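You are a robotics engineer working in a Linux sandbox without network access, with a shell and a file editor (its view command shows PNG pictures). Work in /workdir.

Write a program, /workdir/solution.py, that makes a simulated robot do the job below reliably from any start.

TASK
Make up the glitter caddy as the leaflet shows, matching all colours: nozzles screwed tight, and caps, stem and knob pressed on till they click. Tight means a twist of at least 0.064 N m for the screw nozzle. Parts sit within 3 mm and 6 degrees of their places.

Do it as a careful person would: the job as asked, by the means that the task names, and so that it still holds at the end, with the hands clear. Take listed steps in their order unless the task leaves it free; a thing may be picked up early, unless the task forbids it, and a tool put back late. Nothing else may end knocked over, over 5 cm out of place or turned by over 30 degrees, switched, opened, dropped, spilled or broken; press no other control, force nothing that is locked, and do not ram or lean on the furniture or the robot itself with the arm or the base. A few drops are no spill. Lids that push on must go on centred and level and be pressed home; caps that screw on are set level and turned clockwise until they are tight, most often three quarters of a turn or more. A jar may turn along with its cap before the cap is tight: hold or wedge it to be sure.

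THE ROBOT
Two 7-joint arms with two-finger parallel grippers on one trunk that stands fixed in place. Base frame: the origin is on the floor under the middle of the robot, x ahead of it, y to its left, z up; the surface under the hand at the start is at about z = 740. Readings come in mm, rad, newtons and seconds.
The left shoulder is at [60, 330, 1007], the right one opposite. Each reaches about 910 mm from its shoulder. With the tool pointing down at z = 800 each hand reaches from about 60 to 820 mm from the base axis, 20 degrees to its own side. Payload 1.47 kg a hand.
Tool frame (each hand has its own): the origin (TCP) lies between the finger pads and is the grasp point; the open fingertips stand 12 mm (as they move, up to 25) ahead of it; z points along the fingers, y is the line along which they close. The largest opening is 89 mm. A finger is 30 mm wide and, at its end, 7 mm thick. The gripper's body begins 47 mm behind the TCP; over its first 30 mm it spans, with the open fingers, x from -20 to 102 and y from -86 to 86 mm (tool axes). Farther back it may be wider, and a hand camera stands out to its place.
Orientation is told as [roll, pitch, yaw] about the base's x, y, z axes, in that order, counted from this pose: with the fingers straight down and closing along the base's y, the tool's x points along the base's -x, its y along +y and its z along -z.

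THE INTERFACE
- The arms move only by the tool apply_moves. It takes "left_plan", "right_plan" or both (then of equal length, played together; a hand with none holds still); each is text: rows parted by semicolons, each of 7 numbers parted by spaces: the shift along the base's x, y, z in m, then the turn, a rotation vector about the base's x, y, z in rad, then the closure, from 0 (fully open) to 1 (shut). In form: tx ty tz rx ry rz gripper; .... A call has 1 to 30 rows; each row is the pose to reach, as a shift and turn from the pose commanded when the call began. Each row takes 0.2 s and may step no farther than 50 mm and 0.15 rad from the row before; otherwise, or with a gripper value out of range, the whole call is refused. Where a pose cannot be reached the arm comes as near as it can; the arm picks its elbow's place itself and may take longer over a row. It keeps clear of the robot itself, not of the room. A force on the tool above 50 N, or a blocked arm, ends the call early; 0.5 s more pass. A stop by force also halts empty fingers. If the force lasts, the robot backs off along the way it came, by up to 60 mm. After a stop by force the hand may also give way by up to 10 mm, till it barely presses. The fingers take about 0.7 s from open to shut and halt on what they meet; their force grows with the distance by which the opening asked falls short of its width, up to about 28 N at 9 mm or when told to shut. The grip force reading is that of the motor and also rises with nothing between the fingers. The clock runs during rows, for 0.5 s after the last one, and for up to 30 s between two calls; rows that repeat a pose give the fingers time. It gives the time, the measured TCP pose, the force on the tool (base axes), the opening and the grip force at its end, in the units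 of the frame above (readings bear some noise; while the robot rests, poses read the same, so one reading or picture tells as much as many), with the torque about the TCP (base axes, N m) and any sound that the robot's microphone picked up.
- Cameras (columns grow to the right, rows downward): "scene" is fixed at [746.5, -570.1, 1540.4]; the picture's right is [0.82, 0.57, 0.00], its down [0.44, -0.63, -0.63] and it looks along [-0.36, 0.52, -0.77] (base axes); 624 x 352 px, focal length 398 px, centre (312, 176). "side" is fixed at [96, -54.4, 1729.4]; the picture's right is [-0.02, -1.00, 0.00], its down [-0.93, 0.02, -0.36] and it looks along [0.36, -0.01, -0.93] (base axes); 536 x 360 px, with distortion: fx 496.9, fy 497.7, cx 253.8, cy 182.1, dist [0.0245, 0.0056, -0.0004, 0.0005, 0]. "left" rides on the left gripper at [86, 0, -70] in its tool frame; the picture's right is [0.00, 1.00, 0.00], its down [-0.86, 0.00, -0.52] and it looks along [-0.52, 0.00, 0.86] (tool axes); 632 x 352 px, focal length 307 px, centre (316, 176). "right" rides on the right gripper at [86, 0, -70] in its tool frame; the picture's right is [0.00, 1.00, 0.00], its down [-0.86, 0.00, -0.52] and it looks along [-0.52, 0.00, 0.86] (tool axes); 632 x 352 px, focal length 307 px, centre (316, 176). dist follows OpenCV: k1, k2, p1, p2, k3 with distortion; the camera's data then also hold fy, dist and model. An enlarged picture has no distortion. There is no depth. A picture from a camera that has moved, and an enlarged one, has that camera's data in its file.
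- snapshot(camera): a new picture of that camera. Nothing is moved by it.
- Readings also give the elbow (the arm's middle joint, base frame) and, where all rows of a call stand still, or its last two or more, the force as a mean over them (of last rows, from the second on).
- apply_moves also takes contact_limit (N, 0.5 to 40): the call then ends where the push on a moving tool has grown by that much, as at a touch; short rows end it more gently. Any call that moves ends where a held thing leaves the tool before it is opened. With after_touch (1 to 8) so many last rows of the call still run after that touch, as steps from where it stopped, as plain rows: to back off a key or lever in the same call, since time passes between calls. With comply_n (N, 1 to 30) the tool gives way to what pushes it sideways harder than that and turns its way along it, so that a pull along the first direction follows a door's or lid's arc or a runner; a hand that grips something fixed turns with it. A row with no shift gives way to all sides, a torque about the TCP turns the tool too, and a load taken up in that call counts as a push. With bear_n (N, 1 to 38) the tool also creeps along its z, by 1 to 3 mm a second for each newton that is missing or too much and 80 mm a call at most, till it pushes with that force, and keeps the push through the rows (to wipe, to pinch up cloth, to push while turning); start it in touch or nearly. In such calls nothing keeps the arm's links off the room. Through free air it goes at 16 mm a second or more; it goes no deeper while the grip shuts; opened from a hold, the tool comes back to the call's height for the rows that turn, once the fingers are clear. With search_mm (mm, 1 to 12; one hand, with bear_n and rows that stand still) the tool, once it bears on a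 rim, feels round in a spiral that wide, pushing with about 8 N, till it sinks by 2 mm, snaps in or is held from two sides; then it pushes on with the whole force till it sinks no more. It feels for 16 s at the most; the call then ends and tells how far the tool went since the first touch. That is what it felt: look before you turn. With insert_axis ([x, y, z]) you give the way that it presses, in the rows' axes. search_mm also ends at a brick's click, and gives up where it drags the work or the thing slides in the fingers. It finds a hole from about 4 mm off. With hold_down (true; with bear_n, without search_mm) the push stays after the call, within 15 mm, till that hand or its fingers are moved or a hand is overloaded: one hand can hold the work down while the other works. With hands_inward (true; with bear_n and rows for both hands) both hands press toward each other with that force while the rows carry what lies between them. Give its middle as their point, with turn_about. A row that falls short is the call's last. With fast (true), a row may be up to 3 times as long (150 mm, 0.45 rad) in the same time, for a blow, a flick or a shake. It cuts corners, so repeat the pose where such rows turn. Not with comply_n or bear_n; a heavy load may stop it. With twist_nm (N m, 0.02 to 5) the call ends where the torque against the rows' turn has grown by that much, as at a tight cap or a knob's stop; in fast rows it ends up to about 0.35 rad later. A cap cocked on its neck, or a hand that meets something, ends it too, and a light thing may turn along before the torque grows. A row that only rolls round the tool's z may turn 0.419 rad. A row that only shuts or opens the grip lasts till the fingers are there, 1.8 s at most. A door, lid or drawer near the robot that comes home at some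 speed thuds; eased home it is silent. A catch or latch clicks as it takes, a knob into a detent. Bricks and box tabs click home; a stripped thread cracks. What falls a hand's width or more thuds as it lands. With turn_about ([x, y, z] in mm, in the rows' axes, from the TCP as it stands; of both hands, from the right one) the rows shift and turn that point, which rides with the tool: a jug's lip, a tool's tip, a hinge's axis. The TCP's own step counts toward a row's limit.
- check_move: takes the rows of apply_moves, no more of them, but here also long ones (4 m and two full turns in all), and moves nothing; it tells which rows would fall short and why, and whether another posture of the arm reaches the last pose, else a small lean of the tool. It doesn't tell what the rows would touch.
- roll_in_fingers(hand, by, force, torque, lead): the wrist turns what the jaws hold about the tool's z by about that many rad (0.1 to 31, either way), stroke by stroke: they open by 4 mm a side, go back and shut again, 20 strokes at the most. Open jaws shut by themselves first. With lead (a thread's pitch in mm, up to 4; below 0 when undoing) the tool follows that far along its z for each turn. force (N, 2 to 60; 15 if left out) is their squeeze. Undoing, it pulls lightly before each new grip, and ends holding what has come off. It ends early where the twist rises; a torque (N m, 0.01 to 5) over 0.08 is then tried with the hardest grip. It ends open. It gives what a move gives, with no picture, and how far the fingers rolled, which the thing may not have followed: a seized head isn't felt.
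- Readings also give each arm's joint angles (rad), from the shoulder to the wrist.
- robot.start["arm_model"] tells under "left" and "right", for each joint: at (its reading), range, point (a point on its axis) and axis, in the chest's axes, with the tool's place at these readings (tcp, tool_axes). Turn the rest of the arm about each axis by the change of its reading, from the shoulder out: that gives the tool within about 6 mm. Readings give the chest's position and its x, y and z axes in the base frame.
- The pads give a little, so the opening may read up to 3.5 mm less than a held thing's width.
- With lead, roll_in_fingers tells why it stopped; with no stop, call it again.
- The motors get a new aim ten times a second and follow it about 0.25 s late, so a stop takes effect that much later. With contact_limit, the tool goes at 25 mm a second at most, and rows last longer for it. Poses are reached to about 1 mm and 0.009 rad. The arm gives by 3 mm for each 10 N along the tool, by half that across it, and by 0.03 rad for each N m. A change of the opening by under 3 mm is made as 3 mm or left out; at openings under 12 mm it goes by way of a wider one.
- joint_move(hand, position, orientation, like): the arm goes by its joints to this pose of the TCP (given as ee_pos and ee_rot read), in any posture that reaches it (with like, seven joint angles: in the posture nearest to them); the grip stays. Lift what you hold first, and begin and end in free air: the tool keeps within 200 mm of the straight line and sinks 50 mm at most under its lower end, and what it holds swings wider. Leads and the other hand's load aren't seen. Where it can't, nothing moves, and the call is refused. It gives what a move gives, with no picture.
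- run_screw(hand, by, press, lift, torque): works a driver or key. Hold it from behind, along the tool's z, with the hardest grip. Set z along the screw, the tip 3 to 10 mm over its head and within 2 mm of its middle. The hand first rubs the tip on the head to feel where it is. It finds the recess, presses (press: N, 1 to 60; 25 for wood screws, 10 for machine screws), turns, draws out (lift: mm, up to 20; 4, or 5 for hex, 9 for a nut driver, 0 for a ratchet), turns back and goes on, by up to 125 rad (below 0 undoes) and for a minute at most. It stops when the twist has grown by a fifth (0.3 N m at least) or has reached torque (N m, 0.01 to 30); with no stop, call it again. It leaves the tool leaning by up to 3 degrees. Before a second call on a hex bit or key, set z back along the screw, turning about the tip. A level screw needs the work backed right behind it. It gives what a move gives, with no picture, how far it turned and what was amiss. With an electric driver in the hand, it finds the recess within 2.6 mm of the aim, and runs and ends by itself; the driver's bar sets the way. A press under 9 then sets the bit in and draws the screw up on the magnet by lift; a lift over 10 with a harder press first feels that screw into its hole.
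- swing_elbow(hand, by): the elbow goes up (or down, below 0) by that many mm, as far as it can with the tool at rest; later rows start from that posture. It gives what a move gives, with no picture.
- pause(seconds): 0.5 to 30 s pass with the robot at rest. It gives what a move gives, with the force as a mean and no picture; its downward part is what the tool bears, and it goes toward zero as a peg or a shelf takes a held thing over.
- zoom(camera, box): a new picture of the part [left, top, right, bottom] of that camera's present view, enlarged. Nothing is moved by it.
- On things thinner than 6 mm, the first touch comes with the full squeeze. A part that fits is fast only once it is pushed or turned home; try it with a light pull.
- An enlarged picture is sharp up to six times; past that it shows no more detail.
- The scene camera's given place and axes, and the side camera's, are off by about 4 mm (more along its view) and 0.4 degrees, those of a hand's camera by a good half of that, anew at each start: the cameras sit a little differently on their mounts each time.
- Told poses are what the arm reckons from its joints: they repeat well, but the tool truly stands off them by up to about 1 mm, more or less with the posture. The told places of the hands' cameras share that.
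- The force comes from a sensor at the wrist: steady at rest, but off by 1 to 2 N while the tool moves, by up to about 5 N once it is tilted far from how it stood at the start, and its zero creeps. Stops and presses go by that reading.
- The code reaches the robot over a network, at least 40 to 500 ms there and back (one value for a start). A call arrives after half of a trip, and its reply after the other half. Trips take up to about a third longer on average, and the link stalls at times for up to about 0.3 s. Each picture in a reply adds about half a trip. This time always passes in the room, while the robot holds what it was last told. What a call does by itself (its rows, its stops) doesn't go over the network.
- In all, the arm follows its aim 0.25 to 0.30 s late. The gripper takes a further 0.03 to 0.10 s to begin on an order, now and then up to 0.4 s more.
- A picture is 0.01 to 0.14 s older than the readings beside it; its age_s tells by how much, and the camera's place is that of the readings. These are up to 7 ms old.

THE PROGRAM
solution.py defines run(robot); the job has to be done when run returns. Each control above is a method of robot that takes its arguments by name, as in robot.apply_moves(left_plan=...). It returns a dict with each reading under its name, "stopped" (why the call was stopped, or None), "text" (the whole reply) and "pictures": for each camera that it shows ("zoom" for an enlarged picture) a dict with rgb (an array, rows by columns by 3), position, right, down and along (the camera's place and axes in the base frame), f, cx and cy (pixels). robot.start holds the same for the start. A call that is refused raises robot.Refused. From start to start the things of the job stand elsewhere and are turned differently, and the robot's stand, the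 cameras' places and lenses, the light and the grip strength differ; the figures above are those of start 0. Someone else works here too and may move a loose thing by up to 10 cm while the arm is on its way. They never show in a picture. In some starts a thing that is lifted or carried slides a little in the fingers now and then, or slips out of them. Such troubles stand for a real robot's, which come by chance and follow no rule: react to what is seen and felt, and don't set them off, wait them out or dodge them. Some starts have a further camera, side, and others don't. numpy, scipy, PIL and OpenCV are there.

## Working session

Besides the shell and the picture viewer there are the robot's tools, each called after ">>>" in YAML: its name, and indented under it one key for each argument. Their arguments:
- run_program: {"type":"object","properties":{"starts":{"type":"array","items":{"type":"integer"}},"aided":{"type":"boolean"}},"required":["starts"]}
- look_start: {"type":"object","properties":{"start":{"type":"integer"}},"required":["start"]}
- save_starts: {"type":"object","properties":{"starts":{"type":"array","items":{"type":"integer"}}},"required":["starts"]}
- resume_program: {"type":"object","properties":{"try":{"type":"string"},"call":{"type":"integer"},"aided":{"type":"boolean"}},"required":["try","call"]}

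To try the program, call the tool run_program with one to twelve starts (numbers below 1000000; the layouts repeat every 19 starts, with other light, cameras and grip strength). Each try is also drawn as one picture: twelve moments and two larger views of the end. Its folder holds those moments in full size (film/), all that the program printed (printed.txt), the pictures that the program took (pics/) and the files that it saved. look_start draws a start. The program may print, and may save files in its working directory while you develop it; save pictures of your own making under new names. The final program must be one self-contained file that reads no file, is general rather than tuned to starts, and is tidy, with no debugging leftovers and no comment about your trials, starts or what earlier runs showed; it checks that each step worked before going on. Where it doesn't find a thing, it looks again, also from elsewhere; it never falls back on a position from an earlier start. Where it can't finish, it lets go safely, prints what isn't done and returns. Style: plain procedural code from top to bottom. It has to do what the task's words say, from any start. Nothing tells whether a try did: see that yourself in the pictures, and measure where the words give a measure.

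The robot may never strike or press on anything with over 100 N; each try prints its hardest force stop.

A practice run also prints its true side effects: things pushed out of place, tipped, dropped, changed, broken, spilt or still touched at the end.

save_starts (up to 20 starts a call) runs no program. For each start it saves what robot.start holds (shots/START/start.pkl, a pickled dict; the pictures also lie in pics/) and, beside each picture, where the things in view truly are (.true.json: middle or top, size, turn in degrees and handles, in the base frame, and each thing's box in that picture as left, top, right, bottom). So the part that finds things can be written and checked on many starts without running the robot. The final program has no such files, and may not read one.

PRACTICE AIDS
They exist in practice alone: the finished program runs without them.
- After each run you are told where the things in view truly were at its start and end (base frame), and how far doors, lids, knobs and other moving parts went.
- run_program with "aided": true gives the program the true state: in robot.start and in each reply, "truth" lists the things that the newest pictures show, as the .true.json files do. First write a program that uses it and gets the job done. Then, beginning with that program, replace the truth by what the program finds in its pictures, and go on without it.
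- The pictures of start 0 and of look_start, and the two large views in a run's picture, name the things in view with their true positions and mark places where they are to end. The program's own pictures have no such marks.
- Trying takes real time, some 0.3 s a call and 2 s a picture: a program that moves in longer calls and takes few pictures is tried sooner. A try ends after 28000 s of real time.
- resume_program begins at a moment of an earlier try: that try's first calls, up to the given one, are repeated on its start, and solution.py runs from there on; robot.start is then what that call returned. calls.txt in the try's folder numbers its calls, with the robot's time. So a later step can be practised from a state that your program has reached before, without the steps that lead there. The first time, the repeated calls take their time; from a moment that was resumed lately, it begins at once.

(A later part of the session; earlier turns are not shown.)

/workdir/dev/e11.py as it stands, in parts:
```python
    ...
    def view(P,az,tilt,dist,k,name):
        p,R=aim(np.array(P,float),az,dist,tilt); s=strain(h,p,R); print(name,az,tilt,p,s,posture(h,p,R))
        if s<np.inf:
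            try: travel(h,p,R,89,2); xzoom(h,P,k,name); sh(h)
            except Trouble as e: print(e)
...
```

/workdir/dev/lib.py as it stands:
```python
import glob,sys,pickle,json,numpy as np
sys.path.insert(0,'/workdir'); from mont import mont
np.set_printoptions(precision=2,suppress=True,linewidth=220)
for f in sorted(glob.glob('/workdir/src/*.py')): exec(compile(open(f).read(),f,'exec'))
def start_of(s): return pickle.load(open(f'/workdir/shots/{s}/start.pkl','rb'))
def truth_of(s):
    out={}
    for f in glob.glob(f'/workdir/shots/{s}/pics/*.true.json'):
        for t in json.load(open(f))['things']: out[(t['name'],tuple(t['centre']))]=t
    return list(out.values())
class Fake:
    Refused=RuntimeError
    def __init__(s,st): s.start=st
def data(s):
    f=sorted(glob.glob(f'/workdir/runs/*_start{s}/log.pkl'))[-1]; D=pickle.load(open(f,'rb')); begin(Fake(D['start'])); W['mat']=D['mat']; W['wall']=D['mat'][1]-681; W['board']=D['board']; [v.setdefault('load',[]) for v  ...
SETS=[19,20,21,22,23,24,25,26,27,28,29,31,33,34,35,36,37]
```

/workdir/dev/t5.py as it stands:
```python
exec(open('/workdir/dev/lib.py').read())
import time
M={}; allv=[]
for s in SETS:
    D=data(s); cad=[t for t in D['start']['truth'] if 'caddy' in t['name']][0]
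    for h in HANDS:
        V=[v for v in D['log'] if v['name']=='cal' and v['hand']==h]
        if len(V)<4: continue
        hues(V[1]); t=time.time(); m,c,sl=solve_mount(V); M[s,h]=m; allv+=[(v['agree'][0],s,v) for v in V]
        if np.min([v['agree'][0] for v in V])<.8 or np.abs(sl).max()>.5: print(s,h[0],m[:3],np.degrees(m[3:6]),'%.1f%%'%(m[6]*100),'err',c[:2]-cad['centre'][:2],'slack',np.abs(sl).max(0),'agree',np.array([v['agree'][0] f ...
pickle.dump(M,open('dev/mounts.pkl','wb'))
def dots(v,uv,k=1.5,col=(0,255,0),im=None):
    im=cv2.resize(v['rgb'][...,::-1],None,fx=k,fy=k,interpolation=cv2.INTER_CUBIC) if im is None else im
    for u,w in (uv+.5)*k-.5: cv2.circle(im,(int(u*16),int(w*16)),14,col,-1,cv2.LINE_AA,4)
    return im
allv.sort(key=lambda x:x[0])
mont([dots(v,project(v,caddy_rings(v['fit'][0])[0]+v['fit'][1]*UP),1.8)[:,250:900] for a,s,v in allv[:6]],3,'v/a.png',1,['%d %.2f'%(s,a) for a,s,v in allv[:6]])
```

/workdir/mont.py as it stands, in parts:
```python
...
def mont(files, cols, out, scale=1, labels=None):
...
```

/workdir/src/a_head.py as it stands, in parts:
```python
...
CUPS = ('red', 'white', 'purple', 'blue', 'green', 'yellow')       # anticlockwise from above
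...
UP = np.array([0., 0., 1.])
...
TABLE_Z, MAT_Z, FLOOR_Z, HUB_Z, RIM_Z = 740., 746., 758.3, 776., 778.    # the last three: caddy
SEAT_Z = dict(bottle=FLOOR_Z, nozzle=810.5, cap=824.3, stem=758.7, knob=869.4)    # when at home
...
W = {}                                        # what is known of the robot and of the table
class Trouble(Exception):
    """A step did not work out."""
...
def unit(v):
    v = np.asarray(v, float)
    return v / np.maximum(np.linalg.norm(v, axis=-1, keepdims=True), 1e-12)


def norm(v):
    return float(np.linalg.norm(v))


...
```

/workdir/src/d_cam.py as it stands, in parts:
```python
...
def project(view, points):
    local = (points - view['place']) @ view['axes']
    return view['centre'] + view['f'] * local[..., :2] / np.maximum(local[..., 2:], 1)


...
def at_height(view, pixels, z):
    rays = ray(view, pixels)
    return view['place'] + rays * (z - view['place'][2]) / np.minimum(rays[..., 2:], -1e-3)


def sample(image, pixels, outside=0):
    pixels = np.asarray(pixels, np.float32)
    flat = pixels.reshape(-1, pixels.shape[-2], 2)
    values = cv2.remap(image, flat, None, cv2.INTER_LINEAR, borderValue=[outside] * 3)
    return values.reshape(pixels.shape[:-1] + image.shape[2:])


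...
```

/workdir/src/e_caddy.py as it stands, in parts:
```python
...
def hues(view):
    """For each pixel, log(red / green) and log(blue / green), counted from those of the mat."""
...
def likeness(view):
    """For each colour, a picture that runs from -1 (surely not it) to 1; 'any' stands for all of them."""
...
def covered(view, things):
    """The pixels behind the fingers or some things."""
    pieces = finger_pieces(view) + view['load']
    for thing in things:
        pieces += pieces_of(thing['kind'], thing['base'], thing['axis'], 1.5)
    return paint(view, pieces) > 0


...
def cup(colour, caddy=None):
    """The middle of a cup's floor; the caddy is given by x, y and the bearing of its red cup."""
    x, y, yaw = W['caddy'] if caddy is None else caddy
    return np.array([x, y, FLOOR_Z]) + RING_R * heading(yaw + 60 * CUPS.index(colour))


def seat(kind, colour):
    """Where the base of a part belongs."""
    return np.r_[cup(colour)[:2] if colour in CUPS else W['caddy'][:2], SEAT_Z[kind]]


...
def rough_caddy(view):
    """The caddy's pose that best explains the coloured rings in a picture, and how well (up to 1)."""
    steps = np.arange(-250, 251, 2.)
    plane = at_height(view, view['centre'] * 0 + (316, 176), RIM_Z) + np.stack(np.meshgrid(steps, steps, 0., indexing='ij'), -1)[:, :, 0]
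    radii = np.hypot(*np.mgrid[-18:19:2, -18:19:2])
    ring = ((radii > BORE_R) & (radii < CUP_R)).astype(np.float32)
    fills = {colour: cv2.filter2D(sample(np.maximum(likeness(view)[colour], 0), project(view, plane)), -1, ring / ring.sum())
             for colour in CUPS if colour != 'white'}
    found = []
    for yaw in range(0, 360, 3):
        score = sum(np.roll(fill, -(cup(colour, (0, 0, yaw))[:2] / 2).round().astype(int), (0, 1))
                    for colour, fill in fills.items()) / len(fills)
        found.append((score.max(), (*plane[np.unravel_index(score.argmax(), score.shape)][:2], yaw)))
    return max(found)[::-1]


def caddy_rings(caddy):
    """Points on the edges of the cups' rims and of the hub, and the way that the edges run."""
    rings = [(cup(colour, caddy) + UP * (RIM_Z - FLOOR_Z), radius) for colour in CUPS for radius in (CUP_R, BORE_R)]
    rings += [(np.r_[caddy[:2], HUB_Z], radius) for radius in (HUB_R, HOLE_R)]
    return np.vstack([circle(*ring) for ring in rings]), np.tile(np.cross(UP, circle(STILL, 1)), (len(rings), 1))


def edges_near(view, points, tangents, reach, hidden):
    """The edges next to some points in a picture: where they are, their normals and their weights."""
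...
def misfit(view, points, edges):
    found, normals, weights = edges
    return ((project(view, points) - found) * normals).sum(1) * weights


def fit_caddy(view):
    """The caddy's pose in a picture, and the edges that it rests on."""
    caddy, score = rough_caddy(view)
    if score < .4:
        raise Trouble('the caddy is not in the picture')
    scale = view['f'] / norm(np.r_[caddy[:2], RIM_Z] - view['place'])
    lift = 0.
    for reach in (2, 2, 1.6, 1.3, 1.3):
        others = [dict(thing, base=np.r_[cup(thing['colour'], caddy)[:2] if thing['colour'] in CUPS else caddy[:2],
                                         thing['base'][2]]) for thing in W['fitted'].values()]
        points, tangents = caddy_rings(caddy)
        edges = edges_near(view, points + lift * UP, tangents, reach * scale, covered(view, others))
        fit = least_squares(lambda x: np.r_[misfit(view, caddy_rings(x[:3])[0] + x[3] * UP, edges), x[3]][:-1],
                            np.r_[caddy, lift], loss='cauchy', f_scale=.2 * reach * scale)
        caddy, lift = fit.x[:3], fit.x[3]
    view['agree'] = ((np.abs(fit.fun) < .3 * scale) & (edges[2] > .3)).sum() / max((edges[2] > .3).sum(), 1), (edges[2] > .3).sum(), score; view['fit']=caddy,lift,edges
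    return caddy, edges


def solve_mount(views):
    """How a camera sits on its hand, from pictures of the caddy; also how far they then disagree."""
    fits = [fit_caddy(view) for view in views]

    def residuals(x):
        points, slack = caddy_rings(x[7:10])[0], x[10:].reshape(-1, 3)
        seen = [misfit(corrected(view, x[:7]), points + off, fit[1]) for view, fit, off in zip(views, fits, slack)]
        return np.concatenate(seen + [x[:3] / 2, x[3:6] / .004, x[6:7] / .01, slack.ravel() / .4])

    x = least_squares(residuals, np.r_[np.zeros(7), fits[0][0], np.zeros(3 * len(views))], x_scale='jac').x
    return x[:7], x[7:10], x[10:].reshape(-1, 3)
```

View /workdir/v/a.png

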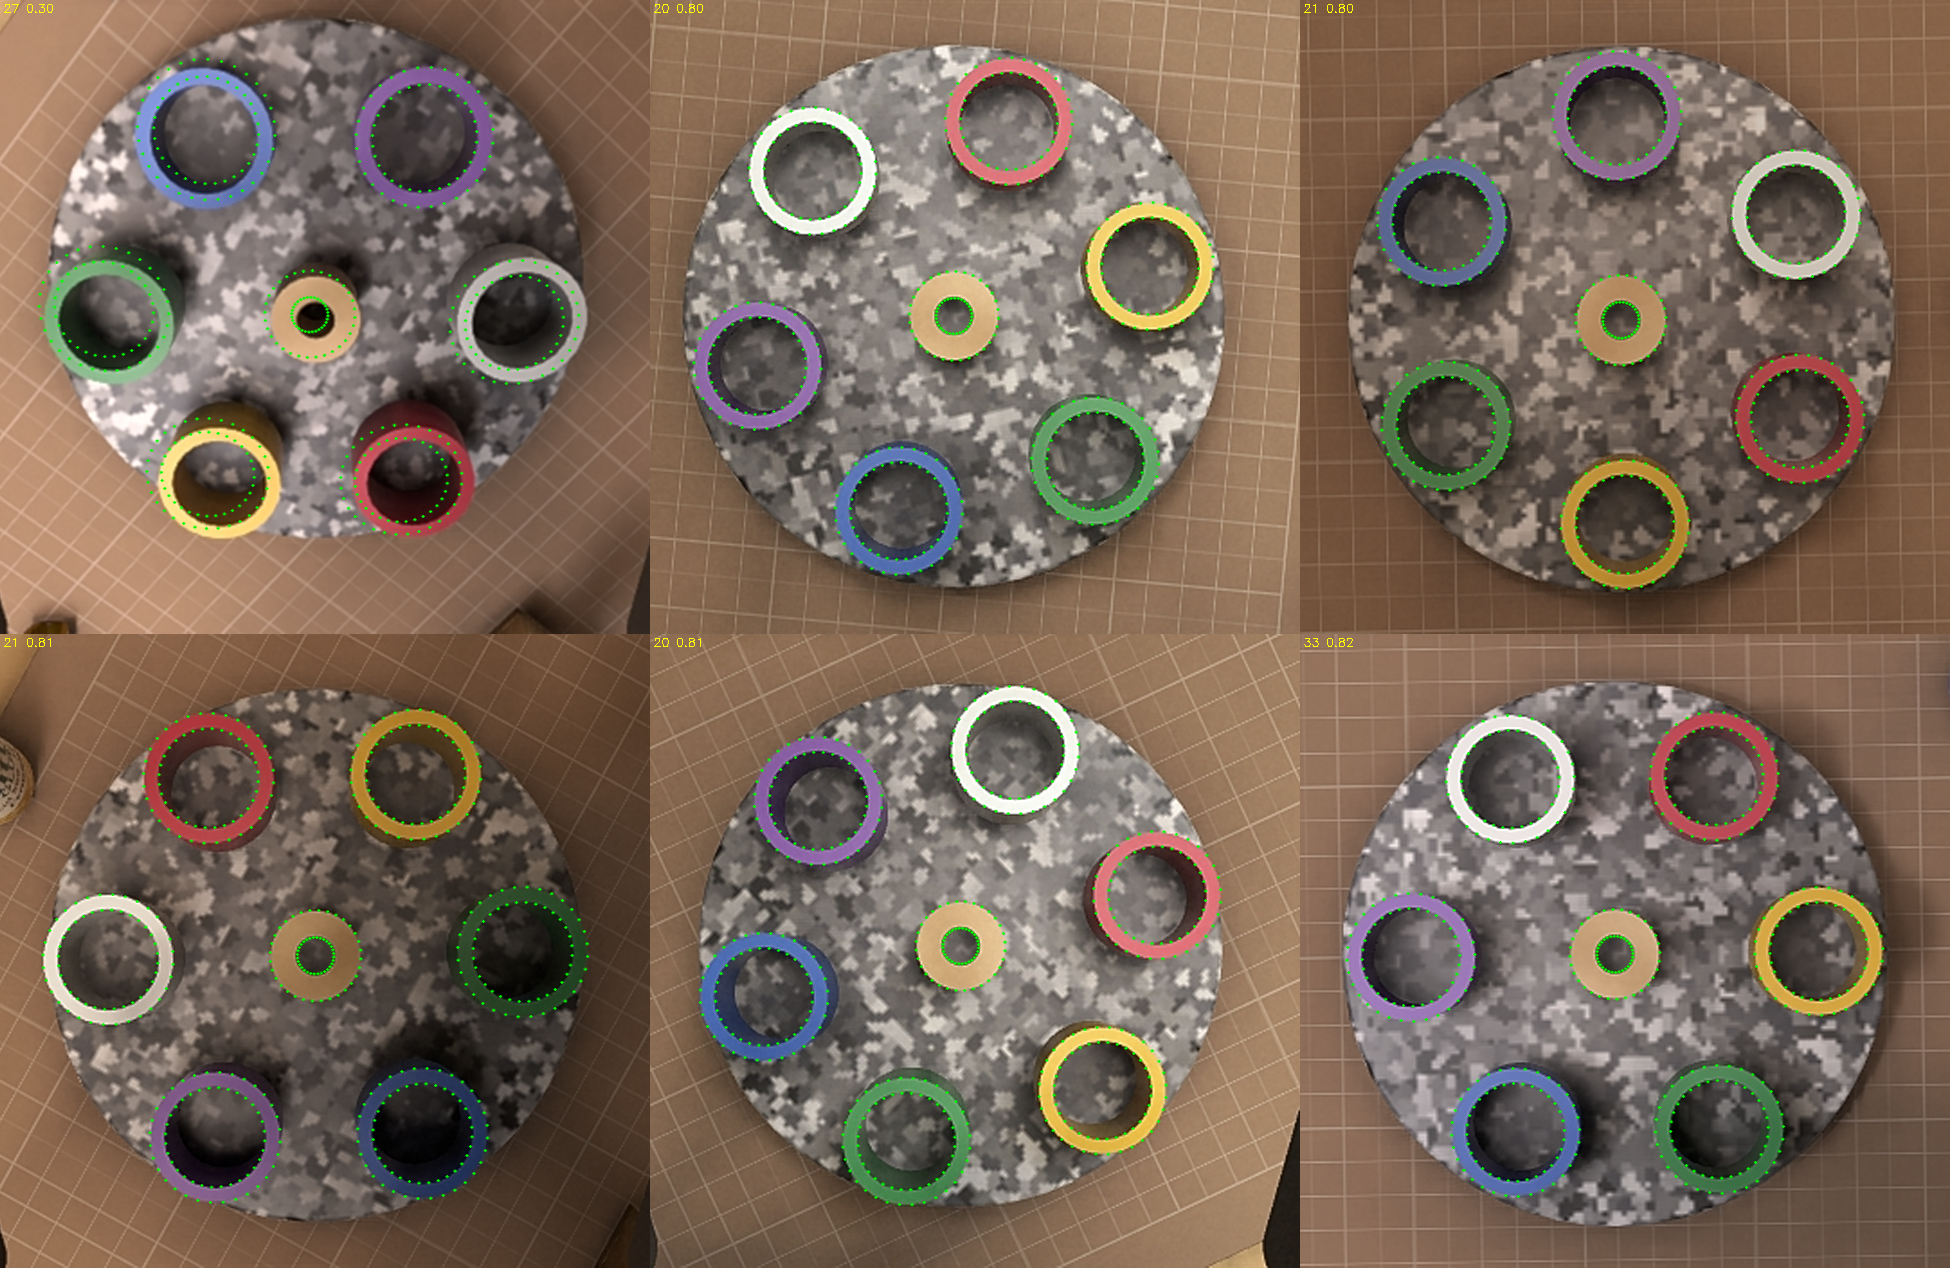

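```bash
cd /workdir && python3 - <<'E'
s=open('/workdir/src/e_caddy.py').read()
s=s.replace('''def fit_caddy(view):''','''def sharpest(view, points, tangents, shifts, hidden):
    """Of some shifts of the points, the one that lays them best on edges, and how well."""
    pixels = project(view, points + shifts[:, None])
    normals = unit(project(view, points + .1 * tangents) - project(view, points))[:, ::-1] * [1, -1]
    image = cv2.GaussianBlur(np.sqrt(view['rgb'] / np.float32(255)), (0, 0), 1)
    slopes = np.linalg.norm(sample(image, pixels + normals) - sample(image, pixels - normals), axis=2)
    scores = (np.minimum(slopes, .06) * (sample(hidden.astype(np.float32), pixels, 1) == 0)).mean(1)
    return scores.max(), shifts[scores.argmax()]


def square(reach, step):
    steps = np.arange(-reach, reach + .01, step)
    return np.stack(np.meshgrid(steps, steps, 0., indexing='ij'), -1)[:, :, 0]


def fit_caddy(view):''')
a=s.index("    scale = view['f'] / norm(np.r_[caddy"); b=s.index("def solve_mount")
s=s[:a]+'''    scale, lift = view['f'] / norm(np.r_[caddy[:2], RIM_Z] - view['place']), 0.
    hidden = covered(view, [dict(thing, base=seat(*key, caddy)) for key, thing in W['fitted'].items()])
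    tries = [(*sharpest(view, *caddy_rings((*caddy[:2], yaw)), square(7, 1).reshape(-1, 3), hidden), yaw)
             for yaw in caddy[2] + np.arange(-5, 6)]
    _, shift, yaw = max(tries, key=lambda item: item[0])
    caddy = np.r_[caddy[:2] + shift[:2], yaw]
    for reach in (1.8, 1.5, 1.3, 1.3):
        points, tangents = caddy_rings(caddy)
        edges = edges_near(view, points + lift * UP, tangents, reach * scale, hidden)
        fit = least_squares(lambda x: misfit(view, caddy_rings(x[:3])[0] + x[3] * UP, edges),
                            np.r_[caddy, lift], loss='cauchy', f_scale=.2 * reach * scale)
        caddy, lift = fit.x[:3], fit.x[3]
    strong = edges[2] > .3
    view['agree'] = (np.abs(fit.fun[strong]) < .3 * scale).mean(), strong.sum(), score; view['fit']=caddy,lift,edges
    if strong.sum() < 80 or (np.abs(fit.fun[strong]) < .3 * scale).mean() < .55:
        raise Trouble('the caddy cannot be made out')
    return caddy, edges


'''+s[b:]
s=s.replace('''def seat(kind, colour):
    """Where the base of a part belongs."""
    return np.r_[cup(colour)[:2] if colour in CUPS else W['caddy'][:2], SEAT_Z[kind]]''','''def seat(kind, colour, caddy=None):
    """Where the base of a part belongs."""
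    caddy = W['caddy'] if caddy is None else caddy
    return np.r_[cup(colour, caddy)[:2] if colour in CUPS else caddy[:2], SEAT_Z[kind]]''')
s=s.replace('''    steps = np.arange(-250, 251, 2.)
    plane = at_height(view, view['centre'] * 0 + (316, 176), RIM_Z) + np.stack(np.meshgrid(steps, steps, 0., indexing='ij'), -1)[:, :, 0]
''','''    plane = at_height(view, (316, 176), RIM_Z) + square(220, 2)
''')
open('/workdir/src/e_caddy.py','w').write(s)
E
python3 dev/t5.py
cat > dev/t6.py <<'E'
exec(open('/workdir/dev/lib.py').read())
COL=dict(red=(0,0,255),pink=(200,150,255),purple=(255,0,160),blue=(255,90,0),green=(0,200,0),yellow=(0,230,255),white=(255,255,255),wood=(20,50,80))
def classes(v):
    m=likeness(v); im=np.zeros_like(v['rgb']); im[m['any']>0]=(110,110,110)
    for k,c in COL.items(): im[m[k]>0]=c
    return im
if __name__=='__main__':
  ims=[]
  for s,i in ((27,1),(27,2),(37,3),(36,2),(37,7),(25,1)):
    D=data(s); v=D['log'][i]; [hues(x) for x in D['log'] if x['name']=='cal']; ims+=[v['rgb'][...,::-1],classes(v)]
  mont(ims,4,'v/a.png',.78)
E
python3 dev/t6.py
```

```text
21 r [ 1.01 -1.79  3.23] [-0.07 -0.21 -0.02] 0.1% err [ 0.63 -0.55] slack [0.36 0.63 0.27] agree [0.81 0.83 0.87 0.81 0.83]
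23 r [ 0.61 -1.87 -5.01] [ 0.09 -0.08 -0.  ] -0.1% err [-0.38  0.22] slack [0.36 0.13 0.58] agree [0.86 0.83 0.89 0.82 0.86]Traceback (most recent call last):
  File "/workdir/dev/t5.py", line 9, in <module>
    hues(V[1]); t=time.time(); m,c,sl=solve_mount(V); M[s,h]=m; allv+=[(v['agree'][0],s,v) for v in V]
                                      ~~~~~~~~~~~^^^
  File "/workdir/src/e_caddy.py", line 185, in solve_mount
    fits = [fit_caddy(view) for view in views]
            ~~~~~~~~~^^^^^^
  File "/workdir/src/e_caddy.py", line 179, in fit_caddy
    raise Trouble('the caddy cannot be made out')
Trouble: the caddy cannot be made out
```

View /workdir/v/a.png

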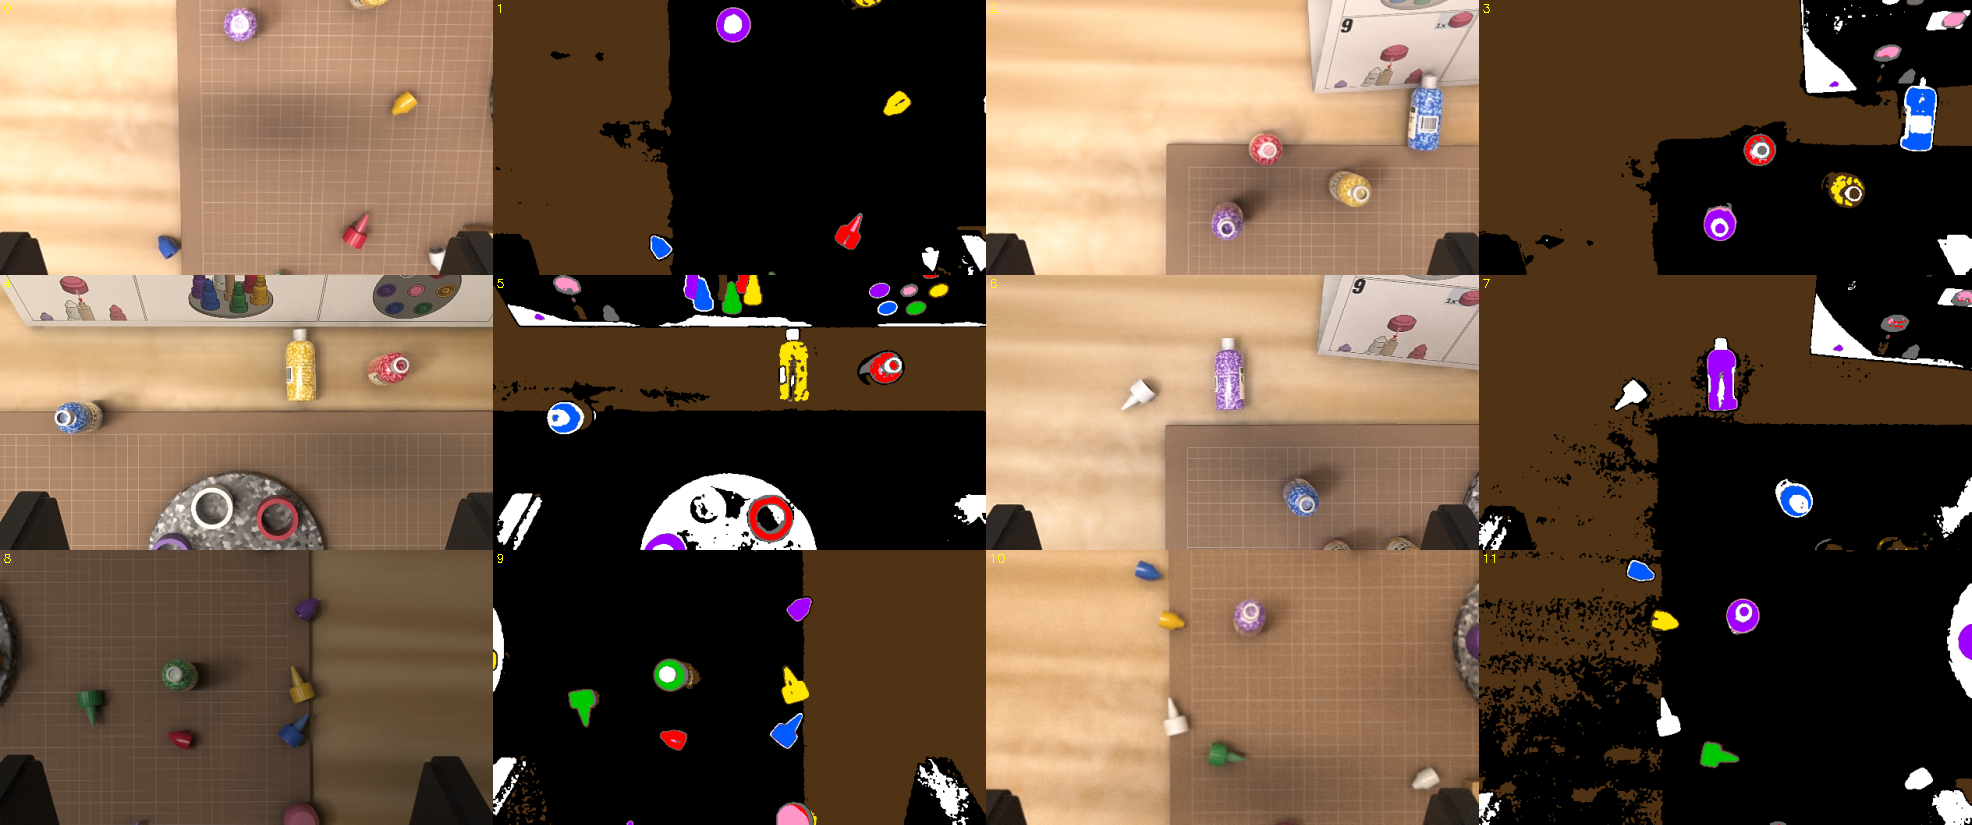

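```bash
cd /workdir && ls && wc -l src/*.py && cat src/a_head.py src/b_arm.py
```

```text
dev
mont.py
pics
runs
shots
solution.py
src
start0
v
  108 src/a_head.py
  138 src/b_arm.py
  166 src/c_move.py
  112 src/d_cam.py
  194 src/e_caddy.py
  718 total
"""Make up the glitter caddy: bottles, nozzles, caps, stem and knob, in the leaflet's order.

Lengths are in mm and angles in degrees, unless they are joint angles or rotation vectors.
Every part is a body of revolution: its pose is the middle of its base and its axis.
"""
import cv2
import numpy as np
from scipy.ndimage import gaussian_filter1d
from scipy.optimize import least_squares
from scipy.spatial.transform import Rotation

COLOURS = ('green', 'yellow', 'red', 'white', 'purple', 'blue')    # as the leaflet takes them
CUPS = ('red', 'white', 'purple', 'blue', 'green', 'yellow')       # anticlockwise from above
HANDS = ('left', 'right')
UP = np.array([0., 0., 1.])
STILL = np.zeros(3)

# Colours as seen from white: hue, its spread, and the least and the most depth.
HUES = dict(red=(8, 22, .62, 9), pink=(20, 11, .22, .72), purple=(60, 27, .25, 9), blue=(128, 35, .22, 9),
            green=(212, 33, .28, 9), yellow=(283, 24, .55, 9))

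# Outlines as (height above the base, radius).
SHAPES = {
    'bottle': np.array([(0, 10.6), (2, 12.6), (47, 12.6), (51, 11), (54, 7), (54, 6.1), (63, 6.1)]),
    'nozzle': np.array([(0, 9.75), (12.6, 9.75), (12.6, 5.3), (31, 1.1)]),
    'cap': np.array([(0, 7.55), (11.4, 7.55), (16.4, 4.1), (20.7, 2)]),
    'knob': np.array([(0, 12), (3.2, 15), (15.5, 15), (20.1, 11.4)]),
    'stem': np.array([(0, 4), (10, 4), (10, 8), (110, 8), (110, 4), (119, 4)]),
}
TABLE_Z, MAT_Z, FLOOR_Z, HUB_Z, RIM_Z = 740., 746., 758.3, 776., 778.    # the last three: caddy
SEAT_Z = dict(bottle=FLOOR_Z, nozzle=810.5, cap=824.3, stem=758.7, knob=869.4)    # when at home
MAT_HALF = np.array([160., 330.])
DISC_R, RING_R, CUP_R, BORE_R, HUB_R, HOLE_R = 78., 55.1, 17.3, 13.2, 12.2, 4.9
BOARD_HALF, BOARD_LENGTH, BOARD_LEAN = 207., 300., 30.                   # the leaflet
TRAVEL_Z = 895.                               # nothing on the table but the leaflet is as high
LENS = np.array([85.7, 0., -70.])             # a hand's camera and its line of sight, tool frame
SIGHT = np.array([-.517, 0., .856])

W = {}                                        # what is known of the robot and of the table


class Trouble(Exception):
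    """A step did not work out."""


# ---------------------------------------------------------------- geometry

def unit(v):
    v = np.asarray(v, float)
    return v / np.maximum(np.linalg.norm(v, axis=-1, keepdims=True), 1e-12)


def norm(v):
    return float(np.linalg.norm(v))


def turn(w):
    return cv2.Rodrigues(np.asarray(w, float))[0]


def rotvec(R):
    return Rotation.from_matrix(R).as_rotvec()


def wrap(angle):
    return (angle + 180) % 360 - 180


def heading(az):
    return np.array([np.cos(np.radians(az)), np.sin(np.radians(az)), 0.])


def bearing(v):
    return np.degrees(np.arctan2(v[1], v[0]))


def angle_between(a, b):
    return np.degrees(np.arccos(np.clip(unit(a) @ unit(b), -1, 1)))


def swing(a, b):
    """The least rotation that takes direction a to direction b."""
    return turn(unit(np.cross(a, b)) * np.radians(angle_between(a, b)))


def across(axis):
    first = unit(np.cross(axis, [.3, .5, .81]))
    return first, np.cross(axis, first)


def frame(az, tilt=0.):
    """Tool axes with the camera on the side az and the fingers tilted toward that side."""
    c, s = np.cos(np.radians(tilt)), np.sin(np.radians(tilt))
    x, z = heading(az) * c + UP * s, heading(az) * s - UP * c
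    return np.column_stack([x, np.cross(z, x), z])


def az_tilt(R):
    az = bearing(R[:, 1]) + 90
    return az, np.degrees(np.arctan2(R[:, 2] @ heading(az), -R[2, 2]))


def aim(point, az, distance, tilt):
    """The tool pose that puts a point in the middle of the hand's picture."""
    R = frame(az, tilt)
    return point - R @ (LENS + distance * SIGHT), R


# ---------------------------------------------------------------- the arms' reach

def forward(hand, q):
    """TCP, tool axes, and a point on and the direction of each joint's axis."""
    model = W['arms'][hand]
    R, t, points, axes = np.eye(3), W['chest'], [], []
    for point, axis, angle in zip(model['point'], model['axis'], q - model['at']):
        points.append(R @ point + t)
        axes.append(R @ axis)
        R = R @ turn(axis * angle)
        t = points[-1] - R @ point
    return R @ model['tcp'] + t, R @ model['tool_axes'].T, np.array(points), np.array(axes)


def shoulder(hand):
    return W['chest'] + W['arms'][hand]['point'][0]


def outward(hand, p):
    return bearing(p - shoulder(hand))


def berth(hand):
    """Where a hand waits while the other one works."""
    return np.array([330, 500 if hand == 'left' else max(-480, W['wall'] + 165), 1100.])


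def posture(hand, p, R):
    """Joint angles that reach a pose with the elbow up, or None."""
    if norm(p - 247 * R[:, 2] - shoulder(hand)) > 740:
        return None
    side = 1 if hand == 'left' else -1
    out = outward(hand, p)
    low, high = W['arms'][hand]['range'].T
    q = np.array([-side * np.radians(out), 0, 0, 2, 0, 1.1, side * np.radians(wrap(az_tilt(R)[0] - out))])
    for _ in range(30):
        tcp, Q, points, axes = forward(hand, q)
        error = np.r_[(p - tcp) / 300, cv2.Rodrigues(R @ Q.T)[0].ravel()]
        J = np.vstack([np.cross(axes, tcp - points).T / 300, axes.T])
        free = np.linalg.svd(J)[2][-1]
        step = J.T @ np.linalg.solve(J @ J.T + 1e-3 * np.eye(6), error) - free * (free @ (q * [0, 0, .5, 0, .1, 0, 0]))
        q = np.clip(q + step / max(1, np.abs(step).max() / .4), low + .1, high - .1)
        if np.abs(step).max() < .005:
            break
    return q if norm(error) < .01 else None


def strain(hand, p, R):
    """How awkward a pose is for an arm: near 0 if easy, infinite if it is not to be taken."""
    q = posture(hand, p, R)
    if q is None:
        return np.inf
    points = forward(hand, q)[2]
    wrist, elbow, other = points[5], points[3], HANDS[hand == 'left']
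    spare = np.array([(2.8 - abs(q[6])) / .7, (1.9 - abs(q[4])) / .7, (q[5] - .25) / .5, (q[1] + 1.1) / .5,
                      (700 - norm(wrist - shoulder(hand))) / 70, (2.9 - q[3]) / .4,
                      (min(wrist[1], elbow[1] - 10) - W['wall'] - 120) / 30,
                      (wrist[2] - MAT_Z - 75) / 20, (board_gap(wrist) - 85) / 40,
                      (min(norm((at - berth(other))[:2]) for at in (wrist, p)) - 230) / 60,
                      (norm((wrist - shoulder(other))[:2]) - 270) / 60])
    crossing = max(-wrist[1] if hand == 'left' else wrist[1], 0) / 200
    return np.inf if spare.min() < 0 else float((np.maximum(1 - spare, 0) ** 2).sum() + crossing)


# ---------------------------------------------------------------- room for the hand

def fingertip(opening):
    """How far the fingertips stand ahead of the TCP."""
    return -29.9 + np.sqrt(55 ** 2 - (opening / 2 - 9) ** 2)


def hand_boxes(opening):
    """One half (y > 0) of the hand as boxes: lowest and highest corner, tool frame."""
    half, tip = opening / 2, fingertip(opening)
    return np.array([[(-15, half, tip - 12), (15, half + 7.5, tip)],
                     [(-15, half, tip - 38), (15, half + 16, tip - 10)],
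                     [(-17, half, tip - 56), (17, half + 24, tip - 36)],
                     [(-20, 0, -100), (20, half + 41.5, tip - 54)],
                     [(-38, 0, -150), (38, 52, -75)],
                     [(66, 0, -105), (118, 24, -58)],
                     [(38, 0, -160), (110, 16, -100)],
                     [(-48, 0, -290), (48, 48, -150)]], float)


def hand_corners(p, R, opening):
    pick = np.indices((2, 2, 2)).reshape(3, -1).T
    corners = hand_boxes(opening)[:, pick, [0, 1, 2]].reshape(-1, 3)
    return p + np.vstack([corners, corners * [1, -1, 1]]) @ R.T


def balls_of(kind, base, axis):
    """Balls (x, y, z, r) that fill a part."""
    shape = SHAPES[kind]
    heights = np.arange(5, shape[-1, 0], 5.)
    return np.c_[base + heights[:, None] * axis, np.interp(heights, *shape.T)]


def board_gap(points):
    """Distance of points from the leaflet."""
    if 'board' not in W:
        return np.full(np.shape(points)[:-1], np.inf)
    foot, axes = W['board']
    local = (points - foot) @ axes
    return np.linalg.norm(local - np.clip(local, [-BOARD_HALF, 0, -150], [BOARD_HALF, BOARD_LENGTH, 0]), axis=-1)


def obstacles(but=()):
    """Balls that fill all that is known to be on the table, apart from some things."""
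    balls = [balls_of(t['kind'], t['base'], t['axis']) for t in W['things'] + list(W['fitted'].values())
             if not any(t is other for other in but)]
    if 'caddy' in W:
        middle = np.r_[W['caddy'][:2], FLOOR_Z - 6]
        balls.append([[*middle + (DISC_R - 5) * heading(az), 6] for az in range(0, 360, 6)])
        for centre in [cup(colour) for colour in CUPS]:
            balls.append([[*centre + 13 * heading(az) + 15 * UP, 5] for az in range(0, 360, 40)])
        balls.append([[*W['caddy'][:2], HUB_Z - 11, 14]])
    if 'block' in W:
        balls.append([[*W['block'] + 22 * heading(az), 14] for az in range(0, 360, 30)])
    return np.vstack(balls + [[[0, 0, 0, 1]]])


def gap(some, others):
    """The least distance between two sets of balls."""
    apart = np.linalg.norm(some[:, None, :3] - others[:, :3], axis=2) - some[:, 3:] - others[:, 3]
    return apart.min(initial=np.inf)


def clearance(p, R, opening, balls):
    """The least distance of the hand from the balls, the leaflet and the wall."""
    local = (balls[:, :3] - p) @ R
    local[:, 1] = np.abs(local[:, 1])
    boxes = hand_boxes(opening)
    beyond = np.maximum(boxes[:, :1] - local, local - boxes[:, 1:])
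    gaps = np.linalg.norm(np.maximum(beyond, 0), axis=2) + np.minimum(beyond.max(2), 0) - balls[:, 3]
    corners = hand_corners(p, R, opening)
    return min(gaps.min(), board_gap(corners).min() - 1, corners[:, 1].min() - W['wall'] - 20)
```

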